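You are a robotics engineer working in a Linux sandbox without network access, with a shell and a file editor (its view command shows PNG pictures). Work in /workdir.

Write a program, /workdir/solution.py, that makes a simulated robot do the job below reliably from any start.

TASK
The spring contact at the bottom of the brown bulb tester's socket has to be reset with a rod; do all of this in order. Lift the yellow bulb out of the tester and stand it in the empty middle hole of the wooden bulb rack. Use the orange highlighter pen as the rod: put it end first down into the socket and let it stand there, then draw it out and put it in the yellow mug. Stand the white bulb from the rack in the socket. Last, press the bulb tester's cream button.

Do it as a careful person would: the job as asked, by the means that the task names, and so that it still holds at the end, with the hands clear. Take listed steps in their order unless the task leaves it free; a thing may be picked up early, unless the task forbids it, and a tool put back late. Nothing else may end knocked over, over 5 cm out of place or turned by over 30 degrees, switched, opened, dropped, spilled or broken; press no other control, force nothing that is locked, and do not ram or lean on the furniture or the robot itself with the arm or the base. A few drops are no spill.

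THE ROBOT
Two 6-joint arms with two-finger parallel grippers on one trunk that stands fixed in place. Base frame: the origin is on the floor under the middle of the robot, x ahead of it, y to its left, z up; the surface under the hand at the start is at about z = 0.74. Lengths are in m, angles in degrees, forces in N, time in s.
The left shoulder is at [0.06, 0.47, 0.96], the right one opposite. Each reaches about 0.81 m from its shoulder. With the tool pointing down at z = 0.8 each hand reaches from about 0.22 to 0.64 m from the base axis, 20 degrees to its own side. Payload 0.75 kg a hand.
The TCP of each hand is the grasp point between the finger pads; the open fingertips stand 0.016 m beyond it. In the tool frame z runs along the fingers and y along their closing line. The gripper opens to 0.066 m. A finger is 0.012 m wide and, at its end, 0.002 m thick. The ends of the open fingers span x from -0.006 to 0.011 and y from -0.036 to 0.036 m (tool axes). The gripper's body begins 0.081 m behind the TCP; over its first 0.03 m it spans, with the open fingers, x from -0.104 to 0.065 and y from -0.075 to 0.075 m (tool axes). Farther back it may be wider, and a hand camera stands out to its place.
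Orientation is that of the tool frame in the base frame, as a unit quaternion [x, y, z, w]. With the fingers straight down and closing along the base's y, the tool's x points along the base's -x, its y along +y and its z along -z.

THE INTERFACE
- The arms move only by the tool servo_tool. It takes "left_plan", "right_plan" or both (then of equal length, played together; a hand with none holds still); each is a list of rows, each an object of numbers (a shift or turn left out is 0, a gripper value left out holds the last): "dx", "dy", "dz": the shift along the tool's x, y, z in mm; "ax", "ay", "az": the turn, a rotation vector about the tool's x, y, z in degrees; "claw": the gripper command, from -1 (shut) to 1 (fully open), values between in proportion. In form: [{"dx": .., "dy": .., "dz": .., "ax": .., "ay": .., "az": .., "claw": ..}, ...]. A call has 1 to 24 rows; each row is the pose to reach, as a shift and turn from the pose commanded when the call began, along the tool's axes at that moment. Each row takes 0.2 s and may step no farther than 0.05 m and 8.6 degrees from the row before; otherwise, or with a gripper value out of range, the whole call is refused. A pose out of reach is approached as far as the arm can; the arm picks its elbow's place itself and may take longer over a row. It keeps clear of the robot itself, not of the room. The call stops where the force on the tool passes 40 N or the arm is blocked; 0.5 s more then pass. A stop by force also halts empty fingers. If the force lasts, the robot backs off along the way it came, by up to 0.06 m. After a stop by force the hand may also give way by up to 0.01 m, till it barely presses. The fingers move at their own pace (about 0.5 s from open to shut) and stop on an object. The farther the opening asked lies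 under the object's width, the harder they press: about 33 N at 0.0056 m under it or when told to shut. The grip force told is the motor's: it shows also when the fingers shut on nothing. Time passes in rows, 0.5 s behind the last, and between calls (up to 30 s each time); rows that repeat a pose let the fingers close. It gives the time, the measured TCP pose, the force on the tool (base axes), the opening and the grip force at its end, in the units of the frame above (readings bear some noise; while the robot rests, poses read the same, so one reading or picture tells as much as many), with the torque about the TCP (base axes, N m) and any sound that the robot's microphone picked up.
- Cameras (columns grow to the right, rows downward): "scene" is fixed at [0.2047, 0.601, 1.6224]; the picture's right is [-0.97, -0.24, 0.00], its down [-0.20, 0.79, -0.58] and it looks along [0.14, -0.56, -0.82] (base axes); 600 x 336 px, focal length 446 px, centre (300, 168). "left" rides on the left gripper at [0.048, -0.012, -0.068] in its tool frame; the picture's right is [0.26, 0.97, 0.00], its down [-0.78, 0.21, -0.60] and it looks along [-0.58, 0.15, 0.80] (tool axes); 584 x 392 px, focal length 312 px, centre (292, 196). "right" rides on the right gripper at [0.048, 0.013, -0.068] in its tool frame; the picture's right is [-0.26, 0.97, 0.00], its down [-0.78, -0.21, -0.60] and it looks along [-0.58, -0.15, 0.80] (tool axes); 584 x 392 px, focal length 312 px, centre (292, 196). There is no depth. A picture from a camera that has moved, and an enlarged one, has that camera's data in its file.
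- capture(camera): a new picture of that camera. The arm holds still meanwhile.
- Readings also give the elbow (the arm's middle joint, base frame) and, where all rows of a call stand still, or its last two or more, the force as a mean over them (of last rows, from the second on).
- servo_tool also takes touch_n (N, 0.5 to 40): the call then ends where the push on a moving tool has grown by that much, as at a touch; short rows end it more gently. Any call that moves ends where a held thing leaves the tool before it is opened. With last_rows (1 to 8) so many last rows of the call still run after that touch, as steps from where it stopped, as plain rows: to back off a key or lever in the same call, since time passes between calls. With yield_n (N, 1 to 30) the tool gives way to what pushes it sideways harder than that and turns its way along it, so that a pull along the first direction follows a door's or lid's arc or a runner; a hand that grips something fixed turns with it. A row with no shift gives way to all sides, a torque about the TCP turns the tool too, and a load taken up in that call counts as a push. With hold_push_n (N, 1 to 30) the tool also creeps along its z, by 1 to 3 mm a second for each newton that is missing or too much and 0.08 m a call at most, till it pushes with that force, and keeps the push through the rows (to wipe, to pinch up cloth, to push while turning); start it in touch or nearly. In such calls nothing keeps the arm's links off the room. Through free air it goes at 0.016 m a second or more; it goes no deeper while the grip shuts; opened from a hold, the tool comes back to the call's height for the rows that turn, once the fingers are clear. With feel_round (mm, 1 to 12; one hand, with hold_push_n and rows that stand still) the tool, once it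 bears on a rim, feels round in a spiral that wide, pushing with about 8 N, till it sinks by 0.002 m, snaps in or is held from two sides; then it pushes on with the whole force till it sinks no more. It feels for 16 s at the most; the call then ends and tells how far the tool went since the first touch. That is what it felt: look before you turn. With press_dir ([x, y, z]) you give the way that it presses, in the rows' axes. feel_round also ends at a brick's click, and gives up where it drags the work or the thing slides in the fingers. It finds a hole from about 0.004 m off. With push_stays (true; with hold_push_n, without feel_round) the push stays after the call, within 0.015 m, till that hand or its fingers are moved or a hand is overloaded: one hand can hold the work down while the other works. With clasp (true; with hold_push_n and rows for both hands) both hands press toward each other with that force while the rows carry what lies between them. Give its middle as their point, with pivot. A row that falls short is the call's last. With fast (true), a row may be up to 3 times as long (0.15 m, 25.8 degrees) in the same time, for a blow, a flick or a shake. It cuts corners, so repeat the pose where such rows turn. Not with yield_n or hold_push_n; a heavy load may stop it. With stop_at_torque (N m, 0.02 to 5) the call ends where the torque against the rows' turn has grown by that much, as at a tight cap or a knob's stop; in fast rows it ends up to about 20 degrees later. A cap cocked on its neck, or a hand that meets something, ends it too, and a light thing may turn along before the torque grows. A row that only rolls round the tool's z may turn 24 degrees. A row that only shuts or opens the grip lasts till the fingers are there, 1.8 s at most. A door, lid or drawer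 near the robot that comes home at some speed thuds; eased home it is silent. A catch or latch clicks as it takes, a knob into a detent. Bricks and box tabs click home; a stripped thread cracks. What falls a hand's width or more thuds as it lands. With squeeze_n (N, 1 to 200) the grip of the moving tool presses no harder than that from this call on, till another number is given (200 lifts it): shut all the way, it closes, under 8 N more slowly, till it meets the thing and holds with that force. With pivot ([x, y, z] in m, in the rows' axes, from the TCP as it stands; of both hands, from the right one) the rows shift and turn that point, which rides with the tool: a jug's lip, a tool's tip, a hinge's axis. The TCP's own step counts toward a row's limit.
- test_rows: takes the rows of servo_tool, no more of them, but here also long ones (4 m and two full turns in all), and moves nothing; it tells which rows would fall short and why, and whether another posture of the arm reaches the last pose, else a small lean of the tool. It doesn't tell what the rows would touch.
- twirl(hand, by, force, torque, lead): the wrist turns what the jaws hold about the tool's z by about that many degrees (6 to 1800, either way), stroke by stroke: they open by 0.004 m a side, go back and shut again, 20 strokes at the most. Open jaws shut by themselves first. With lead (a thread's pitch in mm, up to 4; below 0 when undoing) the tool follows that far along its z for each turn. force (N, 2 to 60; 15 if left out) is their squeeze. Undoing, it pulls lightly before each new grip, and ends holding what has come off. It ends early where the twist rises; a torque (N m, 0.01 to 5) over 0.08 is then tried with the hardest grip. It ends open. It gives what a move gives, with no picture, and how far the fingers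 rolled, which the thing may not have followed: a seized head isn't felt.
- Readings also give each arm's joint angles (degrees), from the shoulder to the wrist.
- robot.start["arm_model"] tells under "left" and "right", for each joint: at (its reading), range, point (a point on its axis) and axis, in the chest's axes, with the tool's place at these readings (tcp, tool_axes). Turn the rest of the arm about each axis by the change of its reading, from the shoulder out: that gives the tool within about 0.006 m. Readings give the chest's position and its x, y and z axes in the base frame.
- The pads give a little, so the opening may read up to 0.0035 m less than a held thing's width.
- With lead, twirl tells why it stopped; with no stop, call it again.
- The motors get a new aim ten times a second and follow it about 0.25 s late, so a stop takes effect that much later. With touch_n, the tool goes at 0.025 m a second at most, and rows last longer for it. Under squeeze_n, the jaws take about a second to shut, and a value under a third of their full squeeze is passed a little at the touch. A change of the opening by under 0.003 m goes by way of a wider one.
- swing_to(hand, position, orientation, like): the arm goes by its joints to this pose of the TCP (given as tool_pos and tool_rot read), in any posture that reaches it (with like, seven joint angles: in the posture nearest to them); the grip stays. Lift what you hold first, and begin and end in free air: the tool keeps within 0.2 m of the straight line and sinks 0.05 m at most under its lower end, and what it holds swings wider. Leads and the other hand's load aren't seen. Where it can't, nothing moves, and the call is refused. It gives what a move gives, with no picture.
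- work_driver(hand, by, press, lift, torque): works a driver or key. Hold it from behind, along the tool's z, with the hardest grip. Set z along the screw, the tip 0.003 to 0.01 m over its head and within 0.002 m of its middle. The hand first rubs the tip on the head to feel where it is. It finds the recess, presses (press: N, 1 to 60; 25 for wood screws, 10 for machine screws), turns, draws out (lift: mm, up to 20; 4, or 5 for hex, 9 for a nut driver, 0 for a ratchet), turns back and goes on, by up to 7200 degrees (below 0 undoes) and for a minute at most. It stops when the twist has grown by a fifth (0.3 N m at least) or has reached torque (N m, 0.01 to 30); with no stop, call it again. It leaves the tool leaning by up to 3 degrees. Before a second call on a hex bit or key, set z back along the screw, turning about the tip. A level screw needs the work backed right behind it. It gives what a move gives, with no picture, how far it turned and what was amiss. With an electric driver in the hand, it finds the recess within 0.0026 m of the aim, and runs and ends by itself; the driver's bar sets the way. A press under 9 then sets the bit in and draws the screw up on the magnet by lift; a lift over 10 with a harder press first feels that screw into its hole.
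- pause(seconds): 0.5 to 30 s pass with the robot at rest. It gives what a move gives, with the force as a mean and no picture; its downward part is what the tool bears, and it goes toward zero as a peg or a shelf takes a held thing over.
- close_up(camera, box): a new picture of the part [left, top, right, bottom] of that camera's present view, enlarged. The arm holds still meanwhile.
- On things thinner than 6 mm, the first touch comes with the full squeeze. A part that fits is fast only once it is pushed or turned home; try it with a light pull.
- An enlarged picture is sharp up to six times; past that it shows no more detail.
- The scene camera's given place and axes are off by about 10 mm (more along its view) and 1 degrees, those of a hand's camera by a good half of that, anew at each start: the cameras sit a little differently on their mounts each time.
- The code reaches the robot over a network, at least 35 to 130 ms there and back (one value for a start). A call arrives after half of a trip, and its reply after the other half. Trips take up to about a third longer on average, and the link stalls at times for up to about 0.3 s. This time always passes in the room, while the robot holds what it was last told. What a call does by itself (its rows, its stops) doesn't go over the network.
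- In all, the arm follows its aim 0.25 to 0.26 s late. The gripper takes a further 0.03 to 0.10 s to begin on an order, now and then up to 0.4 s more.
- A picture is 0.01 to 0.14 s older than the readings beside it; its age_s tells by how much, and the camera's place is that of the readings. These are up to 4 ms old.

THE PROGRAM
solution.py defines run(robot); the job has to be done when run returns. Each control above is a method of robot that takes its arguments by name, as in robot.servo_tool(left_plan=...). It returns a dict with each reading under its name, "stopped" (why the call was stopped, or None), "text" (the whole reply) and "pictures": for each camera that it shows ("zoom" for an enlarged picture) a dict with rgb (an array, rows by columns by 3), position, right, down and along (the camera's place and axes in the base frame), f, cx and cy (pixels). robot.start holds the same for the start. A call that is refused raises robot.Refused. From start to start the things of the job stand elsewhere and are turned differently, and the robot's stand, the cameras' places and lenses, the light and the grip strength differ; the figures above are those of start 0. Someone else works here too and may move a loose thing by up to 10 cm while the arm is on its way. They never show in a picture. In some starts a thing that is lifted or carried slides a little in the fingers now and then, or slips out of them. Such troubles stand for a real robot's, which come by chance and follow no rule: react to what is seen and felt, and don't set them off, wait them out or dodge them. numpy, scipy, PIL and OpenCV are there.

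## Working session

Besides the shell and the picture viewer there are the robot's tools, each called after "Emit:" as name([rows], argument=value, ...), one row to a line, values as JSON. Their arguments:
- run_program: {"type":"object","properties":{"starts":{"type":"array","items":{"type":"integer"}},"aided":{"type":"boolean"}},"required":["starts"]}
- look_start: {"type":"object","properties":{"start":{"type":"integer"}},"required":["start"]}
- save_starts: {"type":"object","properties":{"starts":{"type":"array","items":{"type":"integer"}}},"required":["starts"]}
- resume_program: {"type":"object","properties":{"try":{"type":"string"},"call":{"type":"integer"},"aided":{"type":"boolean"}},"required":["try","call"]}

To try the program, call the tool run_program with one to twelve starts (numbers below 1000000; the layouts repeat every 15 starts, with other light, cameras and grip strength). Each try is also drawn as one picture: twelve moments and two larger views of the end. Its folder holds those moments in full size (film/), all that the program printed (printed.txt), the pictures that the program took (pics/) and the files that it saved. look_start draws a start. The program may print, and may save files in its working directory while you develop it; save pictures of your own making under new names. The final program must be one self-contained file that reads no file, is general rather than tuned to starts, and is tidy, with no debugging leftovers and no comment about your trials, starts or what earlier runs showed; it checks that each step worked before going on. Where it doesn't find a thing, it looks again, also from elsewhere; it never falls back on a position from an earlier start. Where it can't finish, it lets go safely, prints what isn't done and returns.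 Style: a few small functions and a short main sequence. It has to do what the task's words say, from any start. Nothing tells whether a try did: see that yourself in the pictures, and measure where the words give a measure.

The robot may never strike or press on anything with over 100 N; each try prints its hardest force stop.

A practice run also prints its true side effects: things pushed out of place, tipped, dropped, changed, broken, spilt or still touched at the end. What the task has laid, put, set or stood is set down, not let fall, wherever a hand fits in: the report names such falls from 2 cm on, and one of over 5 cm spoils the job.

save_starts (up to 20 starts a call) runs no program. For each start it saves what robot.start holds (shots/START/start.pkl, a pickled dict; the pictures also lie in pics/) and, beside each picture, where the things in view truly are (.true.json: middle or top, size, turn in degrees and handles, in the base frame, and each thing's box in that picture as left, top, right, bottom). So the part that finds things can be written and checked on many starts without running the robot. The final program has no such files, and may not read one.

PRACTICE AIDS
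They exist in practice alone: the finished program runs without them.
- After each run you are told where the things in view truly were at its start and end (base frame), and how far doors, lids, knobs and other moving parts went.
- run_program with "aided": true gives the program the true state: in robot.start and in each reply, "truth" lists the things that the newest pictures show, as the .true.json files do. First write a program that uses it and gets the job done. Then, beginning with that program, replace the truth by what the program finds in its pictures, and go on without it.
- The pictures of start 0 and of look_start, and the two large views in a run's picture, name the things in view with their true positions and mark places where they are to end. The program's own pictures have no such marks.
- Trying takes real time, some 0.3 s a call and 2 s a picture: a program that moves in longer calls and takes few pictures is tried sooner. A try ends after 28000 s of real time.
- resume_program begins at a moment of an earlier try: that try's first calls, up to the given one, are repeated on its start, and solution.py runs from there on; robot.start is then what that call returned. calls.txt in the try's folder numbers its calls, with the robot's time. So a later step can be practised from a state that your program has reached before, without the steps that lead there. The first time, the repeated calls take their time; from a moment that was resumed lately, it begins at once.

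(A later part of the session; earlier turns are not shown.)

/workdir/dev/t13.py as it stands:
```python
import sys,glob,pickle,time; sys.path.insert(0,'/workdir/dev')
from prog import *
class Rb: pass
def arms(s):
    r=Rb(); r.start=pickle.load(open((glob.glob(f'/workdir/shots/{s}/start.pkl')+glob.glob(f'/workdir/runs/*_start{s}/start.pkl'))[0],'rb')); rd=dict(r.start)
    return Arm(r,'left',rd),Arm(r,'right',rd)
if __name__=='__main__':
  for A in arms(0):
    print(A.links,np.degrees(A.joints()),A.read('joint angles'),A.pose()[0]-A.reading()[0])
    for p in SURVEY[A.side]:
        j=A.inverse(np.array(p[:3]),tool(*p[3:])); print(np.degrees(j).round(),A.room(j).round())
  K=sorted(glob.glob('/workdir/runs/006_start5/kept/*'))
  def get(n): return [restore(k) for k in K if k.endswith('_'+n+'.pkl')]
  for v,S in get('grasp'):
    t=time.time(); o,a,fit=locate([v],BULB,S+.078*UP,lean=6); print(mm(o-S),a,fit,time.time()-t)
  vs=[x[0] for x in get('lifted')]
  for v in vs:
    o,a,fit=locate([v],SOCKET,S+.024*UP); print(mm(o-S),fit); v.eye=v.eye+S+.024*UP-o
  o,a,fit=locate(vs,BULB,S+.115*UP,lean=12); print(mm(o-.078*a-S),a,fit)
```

Emit:
run_program(starts=[130,131,132,133,134,135,136,137,138,139,140,141])

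```text
start 130: the program ran to its end; ended at 397 s after 232 calls; force stops 0; side effects: none; picture: runs/025_start130/film.png
truly, at the start (base frame, m): yellow light bulb middle [0.68, 0.15, 0.849], turned -90.0 degrees; bulb rack middle cup top [0.5, -0.05, 0.75], turned -90.0 degrees; highlighter middle [0.37, -0.09, 0.748], turned 167.0 degrees; bulb tester socket top [0.68, 0.15, 0.795], turned -90.0 degrees; mug middle [0.282, 0.224, 0.787], turned -169.0 degrees; white light bulb middle [0.5, 0.025, 0.804], turned -90.0 degrees; bulb tester test button middle [0.62, 0.11, 0.793], slid to -0.0 (shut 0.0, open 0.003); blue light bulb middle [0.5, -0.125, 0.804], turned -90.0 degrees; bulb rack middle [0.5, -0.05, 0.753], turned -90.0 degrees; D battery middle [0.485, 0.225, 0.759], turned -90.0 degrees; teal nine volt battery middle [0.485, 0.145, 0.752], turned -90.0 degrees; tape rewinder lid middle [0.654, -0.09, 0.811], turned to -0.0 degrees (shut 0.0, open 100.0); AA battery middle [0.52, 0.145, 0.751], turned -90.0 degrees; rechargeable AA battery middle [0.475, 0.295, 0.751], turned -90.0 degrees; battery tray middle [0.51, 0.215, 0.75], turned -90.0 degrees; C battery middle [0.535, 0.225, 0.756], turned -90.0 degrees
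truly, at the end (base frame, m): yellow light bulb middle [0.501, -0.051, 0.804], turned -113.0 degrees; bulb rack middle cup top [0.501, -0.051, 0.75], turned -90.0 degrees; highlighter middle [0.784, 0.117, 0.748], turned -24.0 degrees; bulb tester socket top [0.68, 0.15, 0.795], turned -90.0 degrees; mug middle [0.282, 0.224, 0.787], turned -169.0 degrees; white light bulb middle [0.501, 0.024, 0.804], turned -90.0 degrees; bulb tester test button middle [0.62, 0.11, 0.793], slid to -0.0 (shut 0.0, open 0.003); blue light bulb middle [0.501, -0.126, 0.804], turned -90.0 degrees; bulb rack middle [0.501, -0.051, 0.753], turned -90.0 degrees; teal nine volt battery middle [0.485, 0.145, 0.752], turned -90.0 degrees; video tape middle [0.505, -0.395, 0.777], turned -93.0 degrees; AA battery middle [0.52, 0.145, 0.751], turned -90.0 degrees; D battery middle [0.485, 0.225, 0.759], turned -90.0 degrees; video tape middle [0.505, -0.395, 0.752], turned -88.0 degrees; AA battery middle [0.542, 0.145, 0.751], turned -90.0 degrees; battery tray middle [0.51, 0.215, 0.75], turned -90.0 degrees
truly, parts that move: bulb tester test button slides from 0 (shut) to 3 (open) mm: -0 at the start, -0 to -0 on the way, -0 at the end; tape rewinder lid turns from 0 (shut) to 100 (open) degrees: -0 at the start, -0 to -0 on the way, -0 at the end; battery tester test button slides from 0 (shut) to 3 (open) mm: -0 at the start, -0 to -0 on the way, -0 at the end; battery tester plus contact slides from 0 (shut) to 1 (open) mm: -0 at the start, -0 to -0 on the way, -0 at the end; battery tester sliding contact slides from 0 (shut) to 20 (open) mm: 0 at the start, 0 to 0 on the way, 0 at the end; battery charger start button slides from 0 (shut) to 3 (open) mm: -0 at the start, -0 to -0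 on the way, -0 at the end; battery charger lid turns from 0 (shut) to 100 (open) degrees: -0 at the start, -0 to -0 on the way, -0 at the end
Not done, as the highlighter is not to be seen: standing the highlighter in the socket; putting the highlighter in the mug; standing the white bulb in the socket; pressing the button

start 131: the program ran to its end; ended at 642 s after 335 calls; force stops 0; side effects: none; picture: runs/025_start131/film.png
truly, at the start (base frame, m): yellow light bulb middle [0.68, 0.15, 0.849], turned -90.0 degrees; bulb rack middle cup top [0.5, -0.05, 0.75], turned -90.0 degrees; highlighter middle [0.265, 0.001, 0.748], turned -148.0 degrees; bulb tester socket top [0.68, 0.15, 0.795], turned -90.0 degrees; mug middle [0.246, 0.29, 0.787], turned -34.0 degrees; white light bulb middle [0.5, 0.025, 0.804], turned -90.0 degrees; bulb tester test button middle [0.62, 0.11, 0.793], slid to -0.0 (shut 0.0, open 0.003); blue light bulb middle [0.5, -0.125, 0.804], turned -90.0 degrees; bulb rack middle [0.5, -0.05, 0.753], turned -90.0 degrees; teal nine volt battery middle [0.485, 0.145, 0.752], turned -90.0 degrees; tape rewinder lid middle [0.654, -0.09, 0.811], turned to -0.0 degrees (shut 0.0, open 100.0); AA battery middle [0.52, 0.145, 0.751], turned -90.0 degrees; AA battery middle [0.542, 0.145, 0.751], turned -90.0 degrees; tape rewinder middle [0.655, -0.09, 0.774], turned -90.0 degrees; D battery middle [0.485, 0.225, 0.759], turned -90.0 degrees; battery tray middle [0.51, 0.215, 0.75], turned -90.0 degrees
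truly, at the end (base frame, m): yellow light bulb middle [0.5, -0.05, 0.804], turned -113.0 degrees; bulb rack middle cup top [0.5, -0.05, 0.75], turned -90.0 degrees; highlighter middle [0.232, 0.301, 0.808], turned 18.0 degrees; bulb tester socket top [0.68, 0.15, 0.795], turned -90.0 degrees; mug middle [0.246, 0.29, 0.787], turned -34.0 degrees; white light bulb middle [0.68, 0.149, 0.849], turned -24.0 degrees; bulb tester test button middle [0.62, 0.11, 0.793], slid to -0.0 (shut 0.0, open 0.003); blue light bulb middle [0.5, -0.125, 0.804], turned -90.0 degrees; bulb rack middle [0.5, -0.05, 0.753], turned -90.0 degrees; teal nine volt battery middle [0.485, 0.145, 0.752], turned -90.0 degrees; video tape middle [0.505, -0.395, 0.777], turned -93.0 degrees; AA battery middle [0.52, 0.145, 0.751], turned -90.0 degrees; smoke alarm middle [0.3, -0.55, 0.756], turned -90.0 degrees; D battery middle [0.485, 0.225, 0.759], turned -90.0 degrees; video tape middle [0.505, -0.395, 0.752], turned -88.0 degrees; AA battery middle [0.542, 0.145, 0.751], turned -90.0 degrees
truly, parts that move: bulb tester test button slides from 0 (shut) to 3 (open) mm: -0 at the start, -0 to 3 on the way, -0 at the end; tape rewinder lid turns from 0 (shut) to 100 (open) degrees: -0 at the start, -0 to -0 on the way, -0 at the end; battery tester test button slides from 0 (shut) to 3 (open) mm: -0 at the start, -0 to -0 on the way, -0 at the end; battery tester plus contact slides from 0 (shut) to 1 (open) mm: -0 at the start, -0 to -0 on the way, -0 at the end; battery tester sliding contact slides from 0 (shut) to 20 (open) mm: 0 at the start, 0 to 0 on the way, 0 at the end; battery charger start button slides from 0 (shut) to 3 (open) mm: -0 at the start, -0 to -0 on the way, -0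 at the end; smoke alarm battery door turns from 0 (shut) to 100 (open) degrees: -0 at the start, -0 to -0 on the way, -0 at the end; battery charger lid turns from 0 (shut) to 100 (open) degrees: -0 at the start, -0 to -0 on the way, -0 at the end

start 132: the program ran to its end; ended at 640 s after 332 calls; force stops 0; side effects: none; picture: runs/025_start132/film.png
truly, at the start (base frame, m): yellow light bulb middle [0.68, 0.15, 0.849], turned -90.0 degrees; bulb rack middle cup top [0.5, -0.05, 0.75], turned -90.0 degrees; highlighter middle [0.255, 0.049, 0.748], turned 153.0 degrees; bulb tester socket top [0.68, 0.15, 0.795], turned -90.0 degrees; mug middle [0.368, 0.242, 0.787], turned 69.0 degrees; white light bulb middle [0.5, 0.025, 0.804], turned -90.0 degrees; bulb tester test button middle [0.62, 0.11, 0.793], slid to -0.0 (shut 0.0, open 0.003); blue light bulb middle [0.5, -0.125, 0.804], turned -90.0 degrees; battery tester test button middle [0.487, 0.372, 0.771], slid to -0.0 (shut 0.0, open 0.003); D battery middle [0.485, 0.225, 0.759], turned -90.0 degrees; rechargeable AA battery middle [0.475, 0.295, 0.751], turned -90.0 degrees; rechargeable AA battery middle [0.498, 0.295, 0.751], turned -90.0 degrees; bulb rack middle [0.5, -0.05, 0.753], turned -90.0 degrees; battery tester plus contact middle [0.543, 0.367, 0.78], slid to -0.0 (shut 0.0, open 0.001); rechargeable AA battery middle [0.521, 0.295, 0.751], turned -90.0 degrees; C battery middle [0.535, 0.225, 0.756], turned -90.0 degrees
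truly, at the end (base frame, m): yellow light bulb middle [0.5, -0.05, 0.804], turned -112.0 degrees; bulb rack middle cup top [0.5, -0.05, 0.75], turned -90.0 degrees; highlighter middle [0.36, 0.225, 0.808], turned -9.0 degrees; bulb tester socket top [0.68, 0.15, 0.795], turned -90.0 degrees; mug middle [0.368, 0.242, 0.787], turned 69.0 degrees; white light bulb middle [0.68, 0.149, 0.849], turned -41.0 degrees; bulb tester test button middle [0.62, 0.11, 0.793], slid to -0.0 (shut 0.0, open 0.003); blue light bulb middle [0.501, -0.125, 0.804], turned -90.0 degrees; bulb rack middle [0.5, -0.05, 0.753], turned -90.0 degrees; teal nine volt battery middle [0.485, 0.145, 0.752], turned -90.0 degrees; video tape middle [0.505, -0.395, 0.777], turned -93.0 degrees; AA battery middle [0.52, 0.145, 0.751], turned -90.0 degrees; video tape middle [0.505, -0.395, 0.752], turned -88.0 degrees; smoke alarm middle [0.3, -0.55, 0.756], turned -90.0 degrees; D battery middle [0.485, 0.225, 0.759], turned -90.0 degrees; AA battery middle [0.542, 0.145, 0.751], turned -90.0 degrees
truly, parts that move: bulb tester test button slides from 0 (shut) to 3 (open) mm: -0 at the start, -0 to 3 on the way, -0 at the end; battery tester test button slides from 0 (shut) to 3 (open) mm: -0 at the start, -0 to -0 on the way, -0 at the end; battery tester plus contact slides from 0 (shut) to 1 (open) mm: -0 at the start, -0 to -0 on the way, -0 at the end; tape rewinder lid turns from 0 (shut) to 100 (open) degrees: -0 at the start, -0 to -0 on the way, -0 at the end; battery tester sliding contact slides from 0 (shut) to 20 (open) mm: 0 at the start, 0 to 0 on the way, 0 at the end; battery charger start button slides from 0 (shut) to 3 (open) mm: -0 at the start, -0 to -0 on the way, -0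 at the end; smoke alarm battery door turns from 0 (shut) to 100 (open) degrees: -0 at the start, -0 to -0 on the way, -0 at the end; battery charger lid turns from 0 (shut) to 100 (open) degrees: -0 at the start, -0 to -0 on the way, -0 at the end

start 133: the program ran to its end; ended at 726 s after 367 calls; force stops 0; side effects: none; picture: runs/025_start133/film.png
truly, at the start (base frame, m): yellow light bulb middle [0.68, 0.15, 0.849], turned -90.0 degrees; bulb rack middle cup top [0.5, -0.05, 0.75], turned -90.0 degrees; highlighter middle [0.387, 0.032, 0.748], turned 106.0 degrees; bulb tester socket top [0.68, 0.15, 0.795], turned -90.0 degrees; mug middle [0.257, 0.198, 0.787], turned 149.0 degrees; white light bulb middle [0.5, 0.025, 0.804], turned -90.0 degrees; bulb tester test button middle [0.62, 0.11, 0.793], slid to -0.0 (shut 0.0, open 0.003); blue light bulb middle [0.5, -0.125, 0.804], turned -90.0 degrees; bulb rack middle [0.5, -0.05, 0.753], turned -90.0 degrees; D battery middle [0.485, 0.225, 0.759], turned -90.0 degrees; rechargeable AA battery middle [0.475, 0.295, 0.751], turned -90.0 degrees; teal nine volt battery middle [0.485, 0.145, 0.752], turned -90.0 degrees; battery tester test button middle [0.487, 0.372, 0.771], slid to -0.0 (shut 0.0, open 0.003); rechargeable AA battery middle [0.498, 0.295, 0.751], turned -90.0 degrees; tape rewinder lid middle [0.654, -0.09, 0.811], turned to -0.0 degrees (shut 0.0, open 100.0); battery tray middle [0.51, 0.215, 0.75], turned -90.0 degrees
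truly, at the end (base frame, m): yellow light bulb middle [0.501, -0.05, 0.804], turned -108.0 degrees; bulb rack middle cup top [0.501, -0.05, 0.75], turned -90.0 degrees; highlighter middle [0.272, 0.189, 0.808], turned -133.0 degrees; bulb tester socket top [0.68, 0.15, 0.795], turned -90.0 degrees; mug middle [0.257, 0.198, 0.787], turned 149.0 degrees; white light bulb middle [0.681, 0.149, 0.849], turned -29.0 degrees; bulb tester test button middle [0.62, 0.11, 0.793], slid to -0.0 (shut 0.0, open 0.003); blue light bulb middle [0.502, -0.125, 0.804], turned -90.0 degrees; bulb rack middle [0.501, -0.05, 0.753], turned -90.0 degrees; teal nine volt battery middle [0.485, 0.145, 0.752], turned -90.0 degrees; smoke alarm battery door middle [0.301, -0.55, 0.777], turned to -0.0 degrees (shut 0.0, open 100.0); video tape middle [0.505, -0.395, 0.777], turned -93.0 degrees; AA battery middle [0.52, 0.145, 0.751], turned -90.0 degrees; smoke alarm middle [0.3, -0.55, 0.756], turned -90.0 degrees; D battery middle [0.485, 0.225, 0.759], turned -90.0 degrees; video tape middle [0.505, -0.395, 0.752], turned -88.0 degrees
truly, parts that move: bulb tester test button slides from 0 (shut) to 3 (open) mm: -0 at the start, -0 to 3 on the way, -0 at the end; battery tester test button slides from 0 (shut) to 3 (open) mm: -0 at the start, -0 to -0 on the way, -0 at the end; tape rewinder lid turns from 0 (shut) to 100 (open) degrees: -0 at the start, -0 to -0 on the way, -0 at the end; battery tester plus contact slides from 0 (shut) to 1 (open) mm: -0 at the start, -0 to -0 on the way, -0 at the end; battery tester sliding contact slides from 0 (shut) to 20 (open) mm: 0 at the start, 0 to 0 on the way, 0 at the end; battery charger start button slides from 0 (shut) to 3 (open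) mm: -0 at the start, -0 to -0 on the way, -0 at the end; smoke alarm battery door turns from 0 (shut) to 100 (open) degrees: -0 at the start, -0 to -0 on the way, -0 at the end; battery charger lid turns from 0 (shut) to 100 (open) degrees: -0 at the start, -0 to -0 on the way, -0 at the end

start 134: the program ran to its end; ended at 730 s after 390 calls; force stops 0; side effects: none; picture: runs/025_start134/film.png
truly, at the start (base frame, m): yellow light bulb middle [0.68, 0.15, 0.849], turned -90.0 degrees; bulb rack middle cup top [0.5, -0.05, 0.75], turned -90.0 degrees; highlighter middle [0.314, -0.023, 0.748], turned 135.0 degrees; bulb tester socket top [0.68, 0.15, 0.795], turned -90.0 degrees; mug middle [0.271, 0.176, 0.787], turned -86.0 degrees; white light bulb middle [0.5, 0.025, 0.804], turned -90.0 degrees; bulb tester test button middle [0.62, 0.11, 0.793], slid to -0.0 (shut 0.0, open 0.003); blue light bulb middle [0.5, -0.125, 0.804], turned -90.0 degrees; D battery middle [0.485, 0.225, 0.759], turned -90.0 degrees; teal nine volt battery middle [0.485, 0.145, 0.752], turned -90.0 degrees; bulb rack middle [0.5, -0.05, 0.753], turned -90.0 degrees; rechargeable AA battery middle [0.475, 0.295, 0.751], turned -90.0 degrees; battery tray middle [0.51, 0.215, 0.75], turned -90.0 degrees; rechargeable AA battery middle [0.498, 0.295, 0.751], turned -90.0 degrees; C battery middle [0.535, 0.225, 0.756], turned -90.0 degrees; AA battery middle [0.52, 0.145, 0.751], turned -90.0 degrees
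truly, at the end (base frame, m): yellow light bulb middle [0.501, -0.052, 0.804], turned -114.0 degrees; bulb rack middle cup top [0.501, -0.052, 0.75], turned -89.0 degrees; bulb tester socket top [0.68, 0.15, 0.795], turned -90.0 degrees; mug middle [0.271, 0.176, 0.787], turned -86.0 degrees; white light bulb middle [0.68, 0.149, 0.849], turned -53.0 degrees; bulb tester test button middle [0.62, 0.11, 0.793], slid to -0.0 (shut 0.0, open 0.003); blue light bulb middle [0.501, -0.126, 0.804], turned -89.0 degrees; bulb rack middle [0.501, -0.052, 0.753], turned -89.0 degrees; teal nine volt battery middle [0.485, 0.145, 0.752], turned -90.0 degrees; video tape middle [0.505, -0.395, 0.777], turned -93.0 degrees; AA battery middle [0.52, 0.145, 0.751], turned -90.0 degrees; video tape middle [0.505, -0.395, 0.752], turned -88.0 degrees; D battery middle [0.485, 0.225, 0.759], turned -90.0 degrees; AA battery middle [0.542, 0.145, 0.751], turned -90.0 degrees; bulk tape eraser erase button middle [0.572, -0.435, 0.778], slid to -0.0 (shut 0.0, open 0.003); battery tray middle [0.51, 0.215, 0.75], turned -90.0 degrees
truly, parts that move: bulb tester test button slides from 0 (shut) to 3 (open) mm: -0 at the start, -0 to 3 on the way, -0 at the end; battery tester test button slides from 0 (shut) to 3 (open) mm: -0 at the start, -0 to -0 on the way, -0 at the end; battery tester plus contact slides from 0 (shut) to 1 (open) mm: -0 at the start, -0 to -0 on the way, -0 at the end; battery tester sliding contact slides from 0 (shut) to 20 (open) mm: 0 at the start, 0 to 0 on the way, 0 at the end; tape rewinder lid turns from 0 (shut) to 100 (open) degrees: -0 at the start, -0 to -0 on the way, -0 at the end; battery charger start button slides from 0 (shut) to 3 (open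) mm: -0 at the start, -0 to -0 on the way, -0 at the end; battery charger lid turns from 0 (shut) to 100 (open) degrees: -0 at the start, -0 to -0 on the way, -0 at the end; computer tower disc tray slides from 0 (shut) to 140 (open) mm: 0 at the start, 0 to 0 on the way, 0 at the end

start 135: the program ran to its end; ended at 698 s after 369 calls; force stops 0; side effects: none; picture: runs/025_start135/film.png
truly, at the start (base frame, m): yellow light bulb middle [0.68, 0.15, 0.849], turned -90.0 degrees; bulb rack middle cup top [0.5, -0.05, 0.75], turned -90.0 degrees; highlighter middle [0.31, -0.07, 0.748], turned -174.0 degrees; bulb tester socket top [0.68, 0.15, 0.795], turned -90.0 degrees; mug middle [0.262, 0.264, 0.787], turned 36.0 degrees; white light bulb middle [0.5, 0.025, 0.804], turned -90.0 degrees; bulb tester test button middle [0.62, 0.11, 0.793], slid to -0.0 (shut 0.0, open 0.003); D battery middle [0.485, 0.225, 0.759], turned -90.0 degrees; rechargeable AA battery middle [0.475, 0.295, 0.751], turned -90.0 degrees; teal nine volt battery middle [0.485, 0.145, 0.752], turned -90.0 degrees; rechargeable AA battery middle [0.498, 0.295, 0.751], turned -90.0 degrees; battery tray middle [0.51, 0.215, 0.75], turned -90.0 degrees; C battery middle [0.535, 0.225, 0.756], turned -90.0 degrees; battery tester test button middle [0.487, 0.372, 0.771], slid to -0.0 (shut 0.0, open 0.003); AA battery middle [0.52, 0.145, 0.751], turned -90.0 degrees; rechargeable AA battery middle [0.521, 0.295, 0.751], turned -90.0 degrees
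truly, at the end (base frame, m): yellow light bulb middle [0.5, -0.05, 0.804], turned -113.0 degrees; bulb rack middle cup top [0.5, -0.05, 0.75], turned -90.0 degrees; highlighter middle [0.247, 0.253, 0.808], turned -138.0 degrees; bulb tester socket top [0.68, 0.15, 0.795], turned -90.0 degrees; mug middle [0.262, 0.264, 0.787], turned 36.0 degrees; white light bulb middle [0.68, 0.149, 0.849], turned -43.0 degrees; bulb tester test button middle [0.62, 0.11, 0.793], slid to -0.0 (shut 0.0, open 0.003); blue light bulb middle [0.501, -0.125, 0.804], turned -90.0 degrees; bulb rack middle [0.5, -0.05, 0.753], turned -90.0 degrees; teal nine volt battery middle [0.485, 0.145, 0.752], turned -90.0 degrees; video tape middle [0.505, -0.395, 0.777], turned -93.0 degrees; AA battery middle [0.52, 0.145, 0.751], turned -90.0 degrees; video tape middle [0.505, -0.395, 0.752], turned -88.0 degrees; D battery middle [0.485, 0.225, 0.759], turned -90.0 degrees; AA battery middle [0.542, 0.145, 0.751], turned -90.0 degrees; battery tray middle [0.51, 0.215, 0.75], turned -90.0 degrees
truly, parts that move: bulb tester test button slides from 0 (shut) to 3 (open) mm: -0 at the start, -0 to 3 on the way, -0 at the end; battery tester test button slides from 0 (shut) to 3 (open) mm: -0 at the start, -0 to -0 on the way, -0 at the end; battery tester plus contact slides from 0 (shut) to 1 (open) mm: -0 at the start, -0 to -0 on the way, -0 at the end; battery tester sliding contact slides from 0 (shut) to 20 (open) mm: 0 at the start, 0 to 0 on the way, 0 at the end; tape rewinder lid turns from 0 (shut) to 100 (open) degrees: -0 at the start, -0 to -0 on the way, -0 at the end; battery charger start button slides from 0 (shut) to 3 (open) mm: -0 at the start, -0 to -0 on the way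, -0 at the end; battery charger lid turns from 0 (shut) to 100 (open) degrees: -0 at the start, -0 to -0 on the way, -0 at the end; computer tower disc tray slides from 0 (shut) to 140 (open) mm: 0 at the start, 0 to 0 on the way, 0 at the end

start 136: the program ran to its end; ended at 796 s after 418 calls; force stops 0; side effects: none; picture: runs/025_start136/film.png
truly, at the start (base frame, m): yellow light bulb middle [0.68, 0.15, 0.849], turned -90.0 degrees; bulb rack middle cup top [0.5, -0.05, 0.75], turned -90.0 degrees; highlighter middle [0.299, -0.061, 0.748], turned 165.0 degrees; bulb tester socket top [0.68, 0.15, 0.795], turned -90.0 degrees; mug middle [0.284, 0.157, 0.787], turned 98.0 degrees; white light bulb middle [0.5, 0.025, 0.804], turned -90.0 degrees; bulb tester test button middle [0.62, 0.11, 0.793], slid to -0.0 (shut 0.0, open 0.003); blue light bulb middle [0.5, -0.125, 0.804], turned -90.0 degrees; D battery middle [0.485, 0.225, 0.759], turned -90.0 degrees; rechargeable AA battery middle [0.475, 0.295, 0.751], turned -90.0 degrees; battery tester test button middle [0.487, 0.372, 0.771], slid to -0.0 (shut 0.0, open 0.003); rechargeable AA battery middle [0.498, 0.295, 0.751], turned -90.0 degrees; teal nine volt battery middle [0.485, 0.145, 0.752], turned -90.0 degrees; battery tray middle [0.51, 0.215, 0.75], turned -90.0 degrees; C battery middle [0.535, 0.225, 0.756], turned -90.0 degrees; rechargeable AA battery middle [0.521, 0.295, 0.751], turned -90.0 degrees
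truly, at the end (base frame, m): yellow light bulb middle [0.503, -0.051, 0.804], turned -114.0 degrees; bulb rack middle cup top [0.503, -0.051, 0.75], turned -90.0 degrees; highlighter middle [0.29, 0.14, 0.808], turned 176.0 degrees; bulb tester socket top [0.68, 0.15, 0.795], turned -90.0 degrees; mug middle [0.284, 0.157, 0.787], turned 98.0 degrees; white light bulb middle [0.68, 0.151, 0.849], turned -53.0 degrees; bulb tester test button middle [0.62, 0.11, 0.793], slid to -0.0 (shut 0.0, open 0.003); blue light bulb middle [0.502, -0.126, 0.804], turned -90.0 degrees; bulb rack middle [0.503, -0.051, 0.753], turned -90.0 degrees; teal nine volt battery middle [0.485, 0.145, 0.752], turned -90.0 degrees; video tape middle [0.505, -0.395, 0.777], turned -93.0 degrees; AA battery middle [0.52, 0.145, 0.751], turned -90.0 degrees; video tape middle [0.505, -0.395, 0.752], turned -88.0 degrees; D battery middle [0.485, 0.225, 0.759], turned -90.0 degrees; AA battery middle [0.542, 0.145, 0.751], turned -90.0 degrees; battery tray middle [0.51, 0.215, 0.75], turned -90.0 degrees
truly, parts that move: bulb tester test button slides from 0 (shut) to 3 (open) mm: -0 at the start, -0 to 3 on the way, -0 at the end; battery tester test button slides from 0 (shut) to 3 (open) mm: -0 at the start, -0 to -0 on the way, -0 at the end; battery tester plus contact slides from 0 (shut) to 1 (open) mm: -0 at the start, -0 to -0 on the way, -0 at the end; battery tester sliding contact slides from 0 (shut) to 20 (open) mm: 0 at the start, 0 to 0 on the way, 0 at the end; computer tower disc tray slides from 0 (shut) to 140 (open) mm: 0 at the start, 0 to 0 on the way, 0 at the end; tape rewinder lid turns from 0 (shut) to 100 (open) degrees: -0 at the start, -0 to -0 on the way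, -0 at the end; battery charger start button slides from 0 (shut) to 3 (open) mm: -0 at the start, -0 to -0 on the way, -0 at the end; battery charger lid turns from 0 (shut) to 100 (open) degrees: -0 at the start, -0 to -0 on the way, -0 at the end

start 137: the program ran to its end; ended at 667 s after 340 calls; force stops 0; side effects: none; picture: runs/025_start137/film.png
truly, at the start (base frame, m): yellow light bulb middle [0.68, 0.15, 0.849], turned -90.0 degrees; bulb rack middle cup top [0.5, -0.05, 0.75], turned -90.0 degrees; highlighter middle [0.332, 0.061, 0.748], turned 155.0 degrees; bulb tester socket top [0.68, 0.15, 0.795], turned -90.0 degrees; mug middle [0.298, 0.221, 0.787], turned -56.0 degrees; white light bulb middle [0.5, 0.025, 0.804], turned -90.0 degrees; bulb tester test button middle [0.62, 0.11, 0.793], slid to -0.0 (shut 0.0, open 0.003); blue light bulb middle [0.5, -0.125, 0.804], turned -90.0 degrees; bulb rack middle [0.5, -0.05, 0.753], turned -90.0 degrees; D battery middle [0.485, 0.225, 0.759], turned -90.0 degrees; teal nine volt battery middle [0.485, 0.145, 0.752], turned -90.0 degrees; rechargeable AA battery middle [0.475, 0.295, 0.751], turned -90.0 degrees; tape rewinder lid middle [0.654, -0.09, 0.811], turned to -0.0 degrees (shut 0.0, open 100.0); battery tester test button middle [0.487, 0.372, 0.771], slid to -0.0 (shut 0.0, open 0.003); rechargeable AA battery middle [0.498, 0.295, 0.751], turned -90.0 degrees; AA battery middle [0.52, 0.145, 0.751], turned -90.0 degrees
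truly, at the end (base frame, m): yellow light bulb middle [0.503, -0.05, 0.804], turned -109.0 degrees; bulb rack middle cup top [0.503, -0.05, 0.75], turned -90.0 degrees; highlighter middle [0.287, 0.236, 0.808], turned -128.0 degrees; bulb tester socket top [0.68, 0.15, 0.795], turned -90.0 degrees; mug middle [0.298, 0.221, 0.787], turned -56.0 degrees; white light bulb middle [0.679, 0.15, 0.849], turned -54.0 degrees; bulb tester test button middle [0.62, 0.11, 0.793], slid to -0.0 (shut 0.0, open 0.003); blue light bulb middle [0.503, -0.125, 0.804], turned -90.0 degrees; bulb rack middle [0.503, -0.05, 0.753], turned -90.0 degrees; teal nine volt battery middle [0.485, 0.145, 0.752], turned -90.0 degrees; video tape middle [0.505, -0.395, 0.777], turned -93.0 degrees; AA battery middle [0.52, 0.145, 0.751], turned -90.0 degrees; D battery middle [0.485, 0.225, 0.759], turned -90.0 degrees; video tape middle [0.505, -0.395, 0.752], turned -88.0 degrees; AA battery middle [0.542, 0.145, 0.751], turned -90.0 degrees; battery tray middle [0.51, 0.215, 0.75], turned -90.0 degrees
truly, parts that move: bulb tester test button slides from 0 (shut) to 3 (open) mm: -0 at the start, -0 to 3 on the way, -0 at the end; tape rewinder lid turns from 0 (shut) to 100 (open) degrees: -0 at the start, -0 to -0 on the way, -0 at the end; battery tester test button slides from 0 (shut) to 3 (open) mm: -0 at the start, -0 to -0 on the way, -0 at the end; battery tester plus contact slides from 0 (shut) to 1 (open) mm: -0 at the start, -0 to -0 on the way, -0 at the end; battery tester sliding contact slides from 0 (shut) to 20 (open) mm: 0 at the start, 0 to 0 on the way, 0 at the end; battery charger start button slides from 0 (shut) to 3 (open) mm: -0 at the start, -0 to -0 on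 the way, -0 at the end; battery charger lid turns from 0 (shut) to 100 (open) degrees: -0 at the start, -0 to -0 on the way, -0 at the end; computer tower disc tray slides from 0 (shut) to 140 (open) mm: 0 at the start, 0 to 0 on the way, 0 at the end

start 138: the program ran to its end; ended at 663 s after 342 calls; force stops 0; side effects: none; picture: runs/025_start138/film.png
truly, at the start (base frame, m): yellow light bulb middle [0.68, 0.15, 0.849], turned -90.0 degrees; bulb rack middle cup top [0.5, -0.05, 0.75], turned -90.0 degrees; highlighter middle [0.323, -0.084, 0.748], turned -179.0 degrees; bulb tester socket top [0.68, 0.15, 0.795], turned -90.0 degrees; mug middle [0.23, 0.282, 0.787], turned 108.0 degrees; white light bulb middle [0.5, 0.025, 0.804], turned -90.0 degrees; bulb tester test button middle [0.62, 0.11, 0.793], slid to -0.0 (shut 0.0, open 0.003); blue light bulb middle [0.5, -0.125, 0.804], turned -90.0 degrees; bulb rack middle [0.5, -0.05, 0.753], turned -90.0 degrees; teal nine volt battery middle [0.485, 0.145, 0.752], turned -90.0 degrees; D battery middle [0.485, 0.225, 0.759], turned -90.0 degrees; AA battery middle [0.52, 0.145, 0.751], turned -90.0 degrees; tape rewinder lid middle [0.654, -0.09, 0.811], turned to -0.0 degrees (shut 0.0, open 100.0); AA battery middle [0.542, 0.145, 0.751], turned -90.0 degrees; rechargeable AA battery middle [0.475, 0.295, 0.751], turned -90.0 degrees; battery tray middle [0.51, 0.215, 0.75], turned -90.0 degrees
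truly, at the end (base frame, m): yellow light bulb middle [0.502, -0.051, 0.804], turned -111.0 degrees; bulb rack middle cup top [0.502, -0.051, 0.75], turned -90.0 degrees; highlighter middle [0.236, 0.265, 0.808], turned 23.0 degrees; bulb tester socket top [0.68, 0.15, 0.795], turned -90.0 degrees; mug middle [0.23, 0.282, 0.787], turned 108.0 degrees; white light bulb middle [0.68, 0.149, 0.849], turned -24.0 degrees; bulb tester test button middle [0.62, 0.11, 0.793], slid to -0.0 (shut 0.0, open 0.003); blue light bulb middle [0.502, -0.126, 0.804], turned -90.0 degrees; bulb rack middle [0.502, -0.051, 0.753], turned -90.0 degrees; teal nine volt battery middle [0.485, 0.145, 0.752], turned -90.0 degrees; video tape middle [0.505, -0.395, 0.777], turned -93.0 degrees; AA battery middle [0.52, 0.145, 0.751], turned -90.0 degrees; video tape middle [0.505, -0.395, 0.752], turned -88.0 degrees; D battery middle [0.485, 0.225, 0.759], turned -90.0 degrees; AA battery middle [0.542, 0.145, 0.751], turned -90.0 degrees; battery tray middle [0.51, 0.215, 0.75], turned -90.0 degrees
truly, parts that move: bulb tester test button slides from 0 (shut) to 3 (open) mm: -0 at the start, -0 to 3 on the way, -0 at the end; tape rewinder lid turns from 0 (shut) to 100 (open) degrees: -0 at the start, -0 to -0 on the way, -0 at the end; battery tester test button slides from 0 (shut) to 3 (open) mm: -0 at the start, -0 to -0 on the way, -0 at the end; battery tester plus contact slides from 0 (shut) to 1 (open) mm: -0 at the start, -0 to -0 on the way, -0 at the end; battery tester sliding contact slides from 0 (shut) to 20 (open) mm: 0 at the start, 0 to 0 on the way, 0 at the end; computer tower disc tray slides from 0 (shut) to 140 (open) mm: 0 at the start, 0 to 0 on the way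, 0 at the end; battery charger start button slides from 0 (shut) to 3 (open) mm: -0 at the start, -0 to -0 on the way, -0 at the end; smoke alarm battery door turns from 0 (shut) to 100 (open) degrees: -0 at the start, -0 to -0 on the way, -0 at the end

start 139: the program ran to its end; ended at 615 s after 328 calls; force stops 0; side effects: none; picture: runs/025_start139/film.png
truly, at the start (base frame, m): yellow light bulb middle [0.68, 0.15, 0.849], turned -90.0 degrees; bulb rack middle cup top [0.5, -0.05, 0.75], turned -90.0 degrees; highlighter middle [0.32, 0.016, 0.748], turned -4.0 degrees; bulb tester socket top [0.68, 0.15, 0.795], turned -90.0 degrees; mug middle [0.354, 0.229, 0.787], turned -158.0 degrees; white light bulb middle [0.5, 0.025, 0.804], turned -90.0 degrees; bulb tester test button middle [0.62, 0.11, 0.793], slid to -0.0 (shut 0.0, open 0.003); blue light bulb middle [0.5, -0.125, 0.804], turned -90.0 degrees; battery tester test button middle [0.487, 0.372, 0.771], slid to -0.0 (shut 0.0, open 0.003); rechargeable AA battery middle [0.475, 0.295, 0.751], turned -90.0 degrees; bulb rack middle [0.5, -0.05, 0.753], turned -90.0 degrees; battery tester plus contact middle [0.543, 0.367, 0.78], slid to -0.0 (shut 0.0, open 0.001); D battery middle [0.485, 0.225, 0.759], turned -90.0 degrees; rechargeable AA battery middle [0.498, 0.295, 0.751], turned -90.0 degrees; rechargeable AA battery middle [0.521, 0.295, 0.751], turned -90.0 degrees; battery tester middle [0.515, 0.4, 0.758], turned -90.0 degrees
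truly, at the end (base frame, m): yellow light bulb middle [0.501, -0.047, 0.804], turned -113.0 degrees; bulb rack middle cup top [0.501, -0.047, 0.75], turned -90.0 degrees; highlighter middle [0.372, 0.234, 0.808], turned -101.0 degrees; bulb tester socket top [0.68, 0.15, 0.795], turned -90.0 degrees; mug middle [0.354, 0.229, 0.787], turned -158.0 degrees; white light bulb middle [0.68, 0.15, 0.849], turned -37.0 degrees; bulb tester test button middle [0.62, 0.11, 0.793], slid to -0.0 (shut 0.0, open 0.003); blue light bulb middle [0.501, -0.122, 0.804], turned -90.0 degrees; bulb rack middle [0.501, -0.047, 0.753], turned -90.0 degrees; teal nine volt battery middle [0.485, 0.145, 0.752], turned -90.0 degrees; video tape middle [0.505, -0.395, 0.777], turned -93.0 degrees; AA battery middle [0.52, 0.145, 0.751], turned -90.0 degrees; video tape middle [0.505, -0.395, 0.752], turned -88.0 degrees; D battery middle [0.485, 0.225, 0.759], turned -90.0 degrees; AA battery middle [0.542, 0.145, 0.751], turned -90.0 degrees; battery tray middle [0.51, 0.215, 0.75], turned -90.0 degrees
truly, parts that move: bulb tester test button slides from 0 (shut) to 3 (open) mm: -0 at the start, -0 to 3 on the way, -0 at the end; battery tester test button slides from 0 (shut) to 3 (open) mm: -0 at the start, -0 to -0 on the way, -0 at the end; battery tester plus contact slides from 0 (shut) to 1 (open) mm: -0 at the start, -0 to -0 on the way, -0 at the end; tape rewinder lid turns from 0 (shut) to 100 (open) degrees: -0 at the start, -0 to -0 on the way, -0 at the end; battery tester sliding contact slides from 0 (shut) to 20 (open) mm: 0 at the start, 0 to 0 on the way, 0 at the end; computer tower disc tray slides from 0 (shut) to 140 (open) mm: 0 at the start, 0 to 0 on the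 way, 0 at the end; battery charger start button slides from 0 (shut) to 3 (open) mm: -0 at the start, -0 to -0 on the way, -0 at the end; bulk tape eraser erase button slides from 0 (shut) to 3 (open) mm: -0 at the start, -0 to -0 on the way, -0 at the end

start 140: the program ran to its end; ended at 649 s after 333 calls; force stops 0; side effects: none; picture: runs/025_start140/film.png
truly, at the start (base frame, m): yellow light bulb middle [0.68, 0.2, 0.849], turned -90.0 degrees; bulb rack middle cup top [0.5, 0.0, 0.75], turned -90.0 degrees; highlighter middle [0.306, 0.024, 0.748], turned -142.0 degrees; bulb tester socket top [0.68, 0.2, 0.795], turned -90.0 degrees; mug middle [0.312, 0.22, 0.787], turned 95.0 degrees; white light bulb middle [0.5, 0.075, 0.804], turned -90.0 degrees; bulb tester test button middle [0.62, 0.16, 0.793], slid to -0.0 (shut 0.0, open 0.003); blue light bulb middle [0.5, -0.075, 0.804], turned -90.0 degrees; battery tester test button middle [0.487, 0.422, 0.771], slid to -0.0 (shut 0.0, open 0.003); battery tester plus contact middle [0.543, 0.417, 0.78], slid to -0.0 (shut 0.0, open 0.001); bulb rack middle [0.5, 0.0, 0.753], turned -90.0 degrees; rechargeable AA battery middle [0.475, 0.345, 0.751], turned -90.0 degrees; D battery middle [0.485, 0.275, 0.759], turned -90.0 degrees; rechargeable AA battery middle [0.498, 0.345, 0.751], turned -90.0 degrees; rechargeable AA battery middle [0.521, 0.345, 0.751], turned -90.0 degrees; battery tester sliding contact middle [0.543, 0.488, 0.783], slid to 0.0 (shut 0.0, open 0.02)
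truly, at the end (base frame, m): yellow light bulb middle [0.5, 0.0, 0.804], turned -112.0 degrees; bulb rack middle cup top [0.5, 0.0, 0.75], turned -90.0 degrees; highlighter middle [0.315, 0.203, 0.808], turned -136.0 degrees; bulb tester socket top [0.68, 0.2, 0.795], turned -90.0 degrees; mug middle [0.312, 0.22, 0.787], turned 95.0 degrees; white light bulb middle [0.68, 0.199, 0.849], turned -23.0 degrees; bulb tester test button middle [0.62, 0.16, 0.793], slid to -0.0 (shut 0.0, open 0.003); blue light bulb middle [0.501, -0.075, 0.804], turned -90.0 degrees; bulb rack middle [0.5, 0.0, 0.753], turned -90.0 degrees; video tape middle [0.505, -0.345, 0.777], turned -93.0 degrees; teal nine volt battery middle [0.485, 0.195, 0.752], turned -90.0 degrees; video tape middle [0.505, -0.345, 0.752], turned -88.0 degrees; label roll middle [0.49, -0.485, 0.754], turned -90.0 degrees; AA battery middle [0.52, 0.195, 0.751], turned -90.0 degrees; bulk tape eraser erase button middle [0.572, -0.385, 0.778], slid to -0.0 (shut 0.0, open 0.003); AA battery middle [0.542, 0.195, 0.751], turned -90.0 degrees
truly, parts that move: bulb tester test button slides from 0 (shut) to 3 (open) mm: -0 at the start, -0 to 3 on the way, -0 at the end; battery tester test button slides from 0 (shut) to 3 (open) mm: -0 at the start, -0 to -0 on the way, -0 at the end; battery tester plus contact slides from 0 (shut) to 1 (open) mm: -0 at the start, -0 to -0 on the way, -0 at the end; battery tester sliding contact slides from 0 (shut) to 20 (open) mm: 0 at the start, 0 to 0 on the way, 0 at the end; tape rewinder lid turns from 0 (shut) to 100 (open) degrees: -0 at the start, -0 to -0 on the way, -0 at the end; battery charger start button slides from 0 (shut) to 3 (open) mm: -0 at the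 start, -0 to -0 on the way, -0 at the end; smoke alarm battery door turns from 0 (shut) to 100 (open) degrees: -0 at the start, -0 to -0 on the way, -0 at the end; bulk tape eraser erase button slides from 0 (shut) to 3 (open) mm: -0 at the start, -0 to -0 on the way, -0 at the end

start 141: the program ran to its end; ended at 690 s after 363 calls; force stops 0; side effects: none; picture: runs/025_start141/film.png
truly, at the start (base frame, m): yellow light bulb middle [0.68, 0.2, 0.849], turned -90.0 degrees; bulb rack middle cup top [0.5, 0.0, 0.75], turned -90.0 degrees; highlighter middle [0.324, 0.099, 0.748], turned -31.0 degrees; bulb tester socket top [0.68, 0.2, 0.795], turned -90.0 degrees; mug middle [0.268, 0.239, 0.787], turned -129.0 degrees; white light bulb middle [0.5, 0.075, 0.804], turned -90.0 degrees; bulb tester test button middle [0.62, 0.16, 0.793], slid to -0.0 (shut 0.0, open 0.003); blue light bulb middle [0.5, -0.075, 0.804], turned -90.0 degrees; bulb rack middle [0.5, 0.0, 0.753], turned -90.0 degrees; teal nine volt battery middle [0.485, 0.195, 0.752], turned -90.0 degrees; D battery middle [0.485, 0.275, 0.759], turned -90.0 degrees; AA battery middle [0.52, 0.195, 0.751], turned -90.0 degrees; tape rewinder lid middle [0.654, -0.04, 0.811], turned to -0.0 degrees (shut 0.0, open 100.0); AA battery middle [0.542, 0.195, 0.751], turned -90.0 degrees; rechargeable AA battery middle [0.475, 0.345, 0.751], turned -90.0 degrees
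truly, at the end (base frame, m): yellow light bulb middle [0.499, 0.0, 0.804], turned -123.0 degrees; bulb rack middle cup top [0.5, 0.0, 0.75], turned -90.0 degrees; highlighter middle [0.28, 0.25, 0.808], turned 30.0 degrees; bulb tester socket top [0.68, 0.2, 0.795], turned -90.0 degrees; mug middle [0.268, 0.239, 0.787], turned -129.0 degrees; white light bulb middle [0.681, 0.2, 0.849], turned -37.0 degrees; bulb tester test button middle [0.62, 0.16, 0.793], slid to -0.0 (shut 0.0, open 0.003); blue light bulb middle [0.5, -0.075, 0.804], turned -90.0 degrees; smoke alarm battery door middle [0.301, -0.5, 0.777], turned to -0.0 degrees (shut 0.0, open 100.0); bulb rack middle [0.5, 0.0, 0.753], turned -90.0 degrees; smoke alarm middle [0.3, -0.5, 0.756], turned -90.0 degrees; video tape middle [0.505, -0.345, 0.777], turned -93.0 degrees; teal nine volt battery middle [0.485, 0.195, 0.752], turned -90.0 degrees; video tape middle [0.505, -0.345, 0.752], turned -88.0 degrees; label roll middle [0.49, -0.485, 0.754], turned -90.0 degrees; AA battery middle [0.52, 0.195, 0.751], turned -90.0 degrees
truly, parts that move: bulb tester test button slides from 0 (shut) to 3 (open) mm: -0 at the start, -0 to 3 on the way, -0 at the end; tape rewinder lid turns from 0 (shut) to 100 (open) degrees: -0 at the start, -0 to -0 on the way, -0 at the end; battery tester test button slides from 0 (shut) to 3 (open) mm: -0 at the start, -0 to -0 on the way, -0 at the end; battery tester plus contact slides from 0 (shut) to 1 (open) mm: -0 at the start, -0 to -0 on the way, -0 at the end; smoke alarm battery door turns from 0 (shut) to 100 (open) degrees: -0 at the start, -0 to -0 on the way, -0 at the end; battery charger start button slides from 0 (shut) to 3 (open) mm: -0 at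 the start, -0 to -0 on the way, -0 at the end; bulk tape eraser erase button slides from 0 (shut) to 3 (open) mm: -0 at the start, -0 to -0 on the way, -0 at the end; battery tester sliding contact slides from 0 (shut) to 20 (open) mm: 0 at the start, 0 to 0 on the way, 0 at the end
```

```bash
cd /workdir; python3 dev/ev.py 025
```

```text
130 cal0.79/0.6 |75y11.7 t w16 w36 w5 w-16 w-17 ok |147h5.0 t w27 w2 w-22 low208h0.08 low208h0.05 w-23 NOTIN
131 cal0.84/0.4 |73y9.5 t w6 w33 w5 w-16 w-17 ok |144h3.6 t w29 w2 w-22 w-22 ok |199h3.8 t w10 w30 w5 ok |249w3.2 t w12 w28 w3 w-23 w-23 ok p2.5
132 cal0.79/0.4 |75y10.8 t w7 w29 w7 w-15 w-17 ok |150h4.2 t w22 w4 w-22 w-22 ok |202h3.9 t w10 w28 w3 ok |250w3.6 t w14 w24 w3 w-23 w-23 ok p2.5
133 cal0.83/0.6 |73y10.4 t w5 w31 w5 w-15 w-17 ok |141h8.6 t RELAY155lef |176h4.1 t w30 w7 w-22 w-23 ok |231h3.8 t w12 w29 w5 ok |279w3.4 t w13 w25 w5 low333w0.25 w-20 w-23 ok p2.5
134 cal0.77/0.5 |75y10.1 t w9 w26 w5 w-4 w-14 w-17 ok |161h8.6 t RELAY176rig |205h4.0 t w23 w2 w-21 w-22 ok |257h3.7 t w12 w26 w5 ok |305w3.3 t w13 w23 w5 w-23 w-24 ok p2.5
135 cal0.77/0.6 |71y10.8 t w10 w27 w7 w-15 w-17 ok |146h8.8 t RELAY161rig |181h3.4 t w20 w4 w-22 w-22 ok |238h3.9 t w13 w27 w6 ok |286w3.4 t w13 w24 w2 w-23 w-23 ok p2.5
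136 cal0.90/0.6 |68y10.9 t w18 w40 w6 w-15 w-17 ok |141h10.7 t RELAY155rig |177h5.1 low186h0.09 |200h10.8 t RELAY214rig |234h5.0 t w29 w5 w-23 w-23 ok |290h4.0 t w9 w28 w5 ok |338w3.5 t w14 w29 w6 w-23 w-24 ok p2.5
137 cal0.82/0.3 |75y10.1 t w6 w25 w7 w-4 w-16 w-15 ok |152h4.8 t w24 w3 w-21 w-23 ok |208h3.8 t w12 w30 w5 ok |257w3.3 t w12 w25 w3 w-22 w-24 ok p2.5
138 cal0.88/0.3 |71y10.4 t w12 w30 w9 w-11 w-16 w-16 ok |152h6.6 t w24 w4 w-22 w-23 ok |205h4.0 t w12 w26 w5 ok |255w3.4 t low275w0.32 w14 w28 w2 w-23 w-24 ok p2.5
139 cal0.78/0.4 |75y9.9 t w11 w27 w6 w-16 w-17 ok |146h6.9 t w29 w5 w-22 w-23 ok |200h3.9 t w8 w29 w10 ok |249w3.4 t w9 w24 w2 w-24 w-24 ok p2.5
140 cal0.69/0.2 |70y8.6 t w12 w32 w5 w-14 w-17 ok |144h6.0 t w29 w5 w-22 w-22 ok |198h3.4 t w13 w28 w5 ok |248w3.0 t w15 w21 w7 w-24 w-23 ok p2.5
141 cal0.80/0.5 |75y7.6 t w9 w27 w4 w-15 w-16 ok |142h7.7 t RELAY156lef |176h3.8 t w13 w-22 w-23 ok |227h3.4 t w12 w32 w10 ok |283w2.9 t w11 w20 w3 w-23 w-23 ok p2.5
```

```bash
cd /workdir; ./lg 025_start130 145 232 "TEXT"; ls runs/025_start130/shown | awk -F_ '$1>=160' | tr '\n' ' '; cat dev/sheet.py dev/crop.py
```

```text
[147] find pen [0.369 -0.091 0.748]  [-2.6 -1.1 0.] dz -22.5 0.4 None
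[147] find pen [0.374 -0.092 0.748]  [2.3 -1.8 0.] dz 0.8 0.69 None
[147] GRIP pen 5.006 60.0 0.123 [-71. 66. 55. 32. 42. 100.]
[148] width 0.041
[154] spot pen 1 [-0.4 -0.9 0.5] 0.4 0.69
[157] spot pen 1 [-0.1 0.1 -0.2] 0.1 0.74
[161] width 0.02
[163] width 0.015
[163] take [-2.8 -0.3 7.] 15.6 24.5
[164] carry [-5.4 -1.4 -6.2]
[169] carry [-4.7 -0.9 -4.6]
[172] spot socket 1 [-3.6 -1.1 0.2] 0.0 0.8
[175] spot socket 1 [-1.3 -3.8 0.7] 0.0 0.83
[175] spot pen 2 [1.8 0.3 3.5] 1.1 0.58
[175] watch [-2.6 0.6 26.9] 1.149 True None 15.6
[179] carry [-1.5 0.5 -2.1]
[182] spot socket 1 [-1.7 -3.4 0.6] 0.0 0.74
[185] spot socket 1 [-3. -1.6 0.2] 0.0 0.71
[185] spot pen 2 [-0.3 -0.6 0.2] 0.2 0.57
[185] watch [-1.7 -0.4 2.1] 0.369 True None 15.6
[189] carry [-1. -2. 0.8]
[190] carry [0.2 0.4 0.]
[191] carry [0.3 -1.7 3.1]
[194] spot socket 1 [-3.1 -0.8 0.2] 0.0 0.7
[197] spot socket 1 [-1.7 -4. 0.8] 0.0 0.74
[197] spot pen 2 [-0.2 -0.7 1.] 0.4 0.57
[197] watch [-0.2 -2.7 -21.9] 0.500 True None 15.6
[198] width 0.040
[202] width 0.065
[205] spot socket 1 [-1.4 -3.8 1.1] 0.0 0.84
[208] spot socket 1 [-3.8 -1.4 0.] 0.0 0.79
[208] spot pen 2 [-8.8 -15.5 3.8] 15.4 0.08
[208] spot pen 2 [-45.5 -35.1 19.6] 41.8 0.05
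[208] watch [0. 0. -23.] 0.0 False None 65.6
[208] RESTS pen socket False False
172_socket0.png 175_highlighter0.png 175_highlighter1.png 175_socket0.png 182_socket0.png 185_highlighter0.png 185_highlighter1.png 185_socket0.png 194_socket0.png 197_highlighter0.png 197_highlighter1.png 197_socket0.png 205_socket0.png 208_highlighter0.png 208_highlighter1.png 208_socket0.png import sys,glob
from PIL import Image, ImageDraw
def sheet(ims,out,cols=3,scale=1.0,labels=None):
    ims=[Image.open(i) if isinstance(i,str) else Image.fromarray(i) for i in ims]
    w=int(max(i.size[0] for i in ims)*scale);h=int(max(i.size[1] for i in ims)*scale)
    W=Image.new('RGB',(cols*w,((len(ims)+cols-1)//cols)*h))
    for k,im in enumerate(ims):
        im=im.resize((int(im.size[0]*scale),int(im.size[1]*scale)),Image.LANCZOS).convert('RGB')
        if labels: ImageDraw.Draw(im).text((4,4),str(labels[k]),fill=(0,255,0))
        W.paste(im,((k%cols)*w,(k//cols)*h))
    W.save(out)
if __name__=='__main__':
    fs=sys.argv[3:]
    sheet(fs,'/workdir/view/a.png',int(sys.argv[1]),float(sys.argv[2]),[f.split('/')[-1] for f in fs])
# crop.py RUN pattern... : enlarged crops round the found thing's foot
from t13 import *
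from sheet import sheet
ims=[];lab=[]
for n in sys.argv[2:]:
  for k in sorted(glob.glob(f'/workdir/runs/{sys.argv[1]}/kept/{n}*')):
    d=restore(k)
    if len(d['views'])<2 or 'find' in k: continue
    o,a,fit=d['got']; depth=.078 if 'bulb' in d['name'] else .061
    for v in sorted(d['views'],key=lambda v:v.eye[1]):
        c=v.project(o-(depth-.008)*a); ims.append(cv2.resize(cv2.getRectSubPix(v.rgb,(130,130),tuple(c))[::-1,::-1],None,fx=2.5,fy=2.5,interpolation=cv2.INTER_CUBIC)); lab.append(n)
sheet(ims[::2]+ims[1::2],'/workdir/view/a.png',len(ims)//2,1,lab[::2]+lab[1::2])
```

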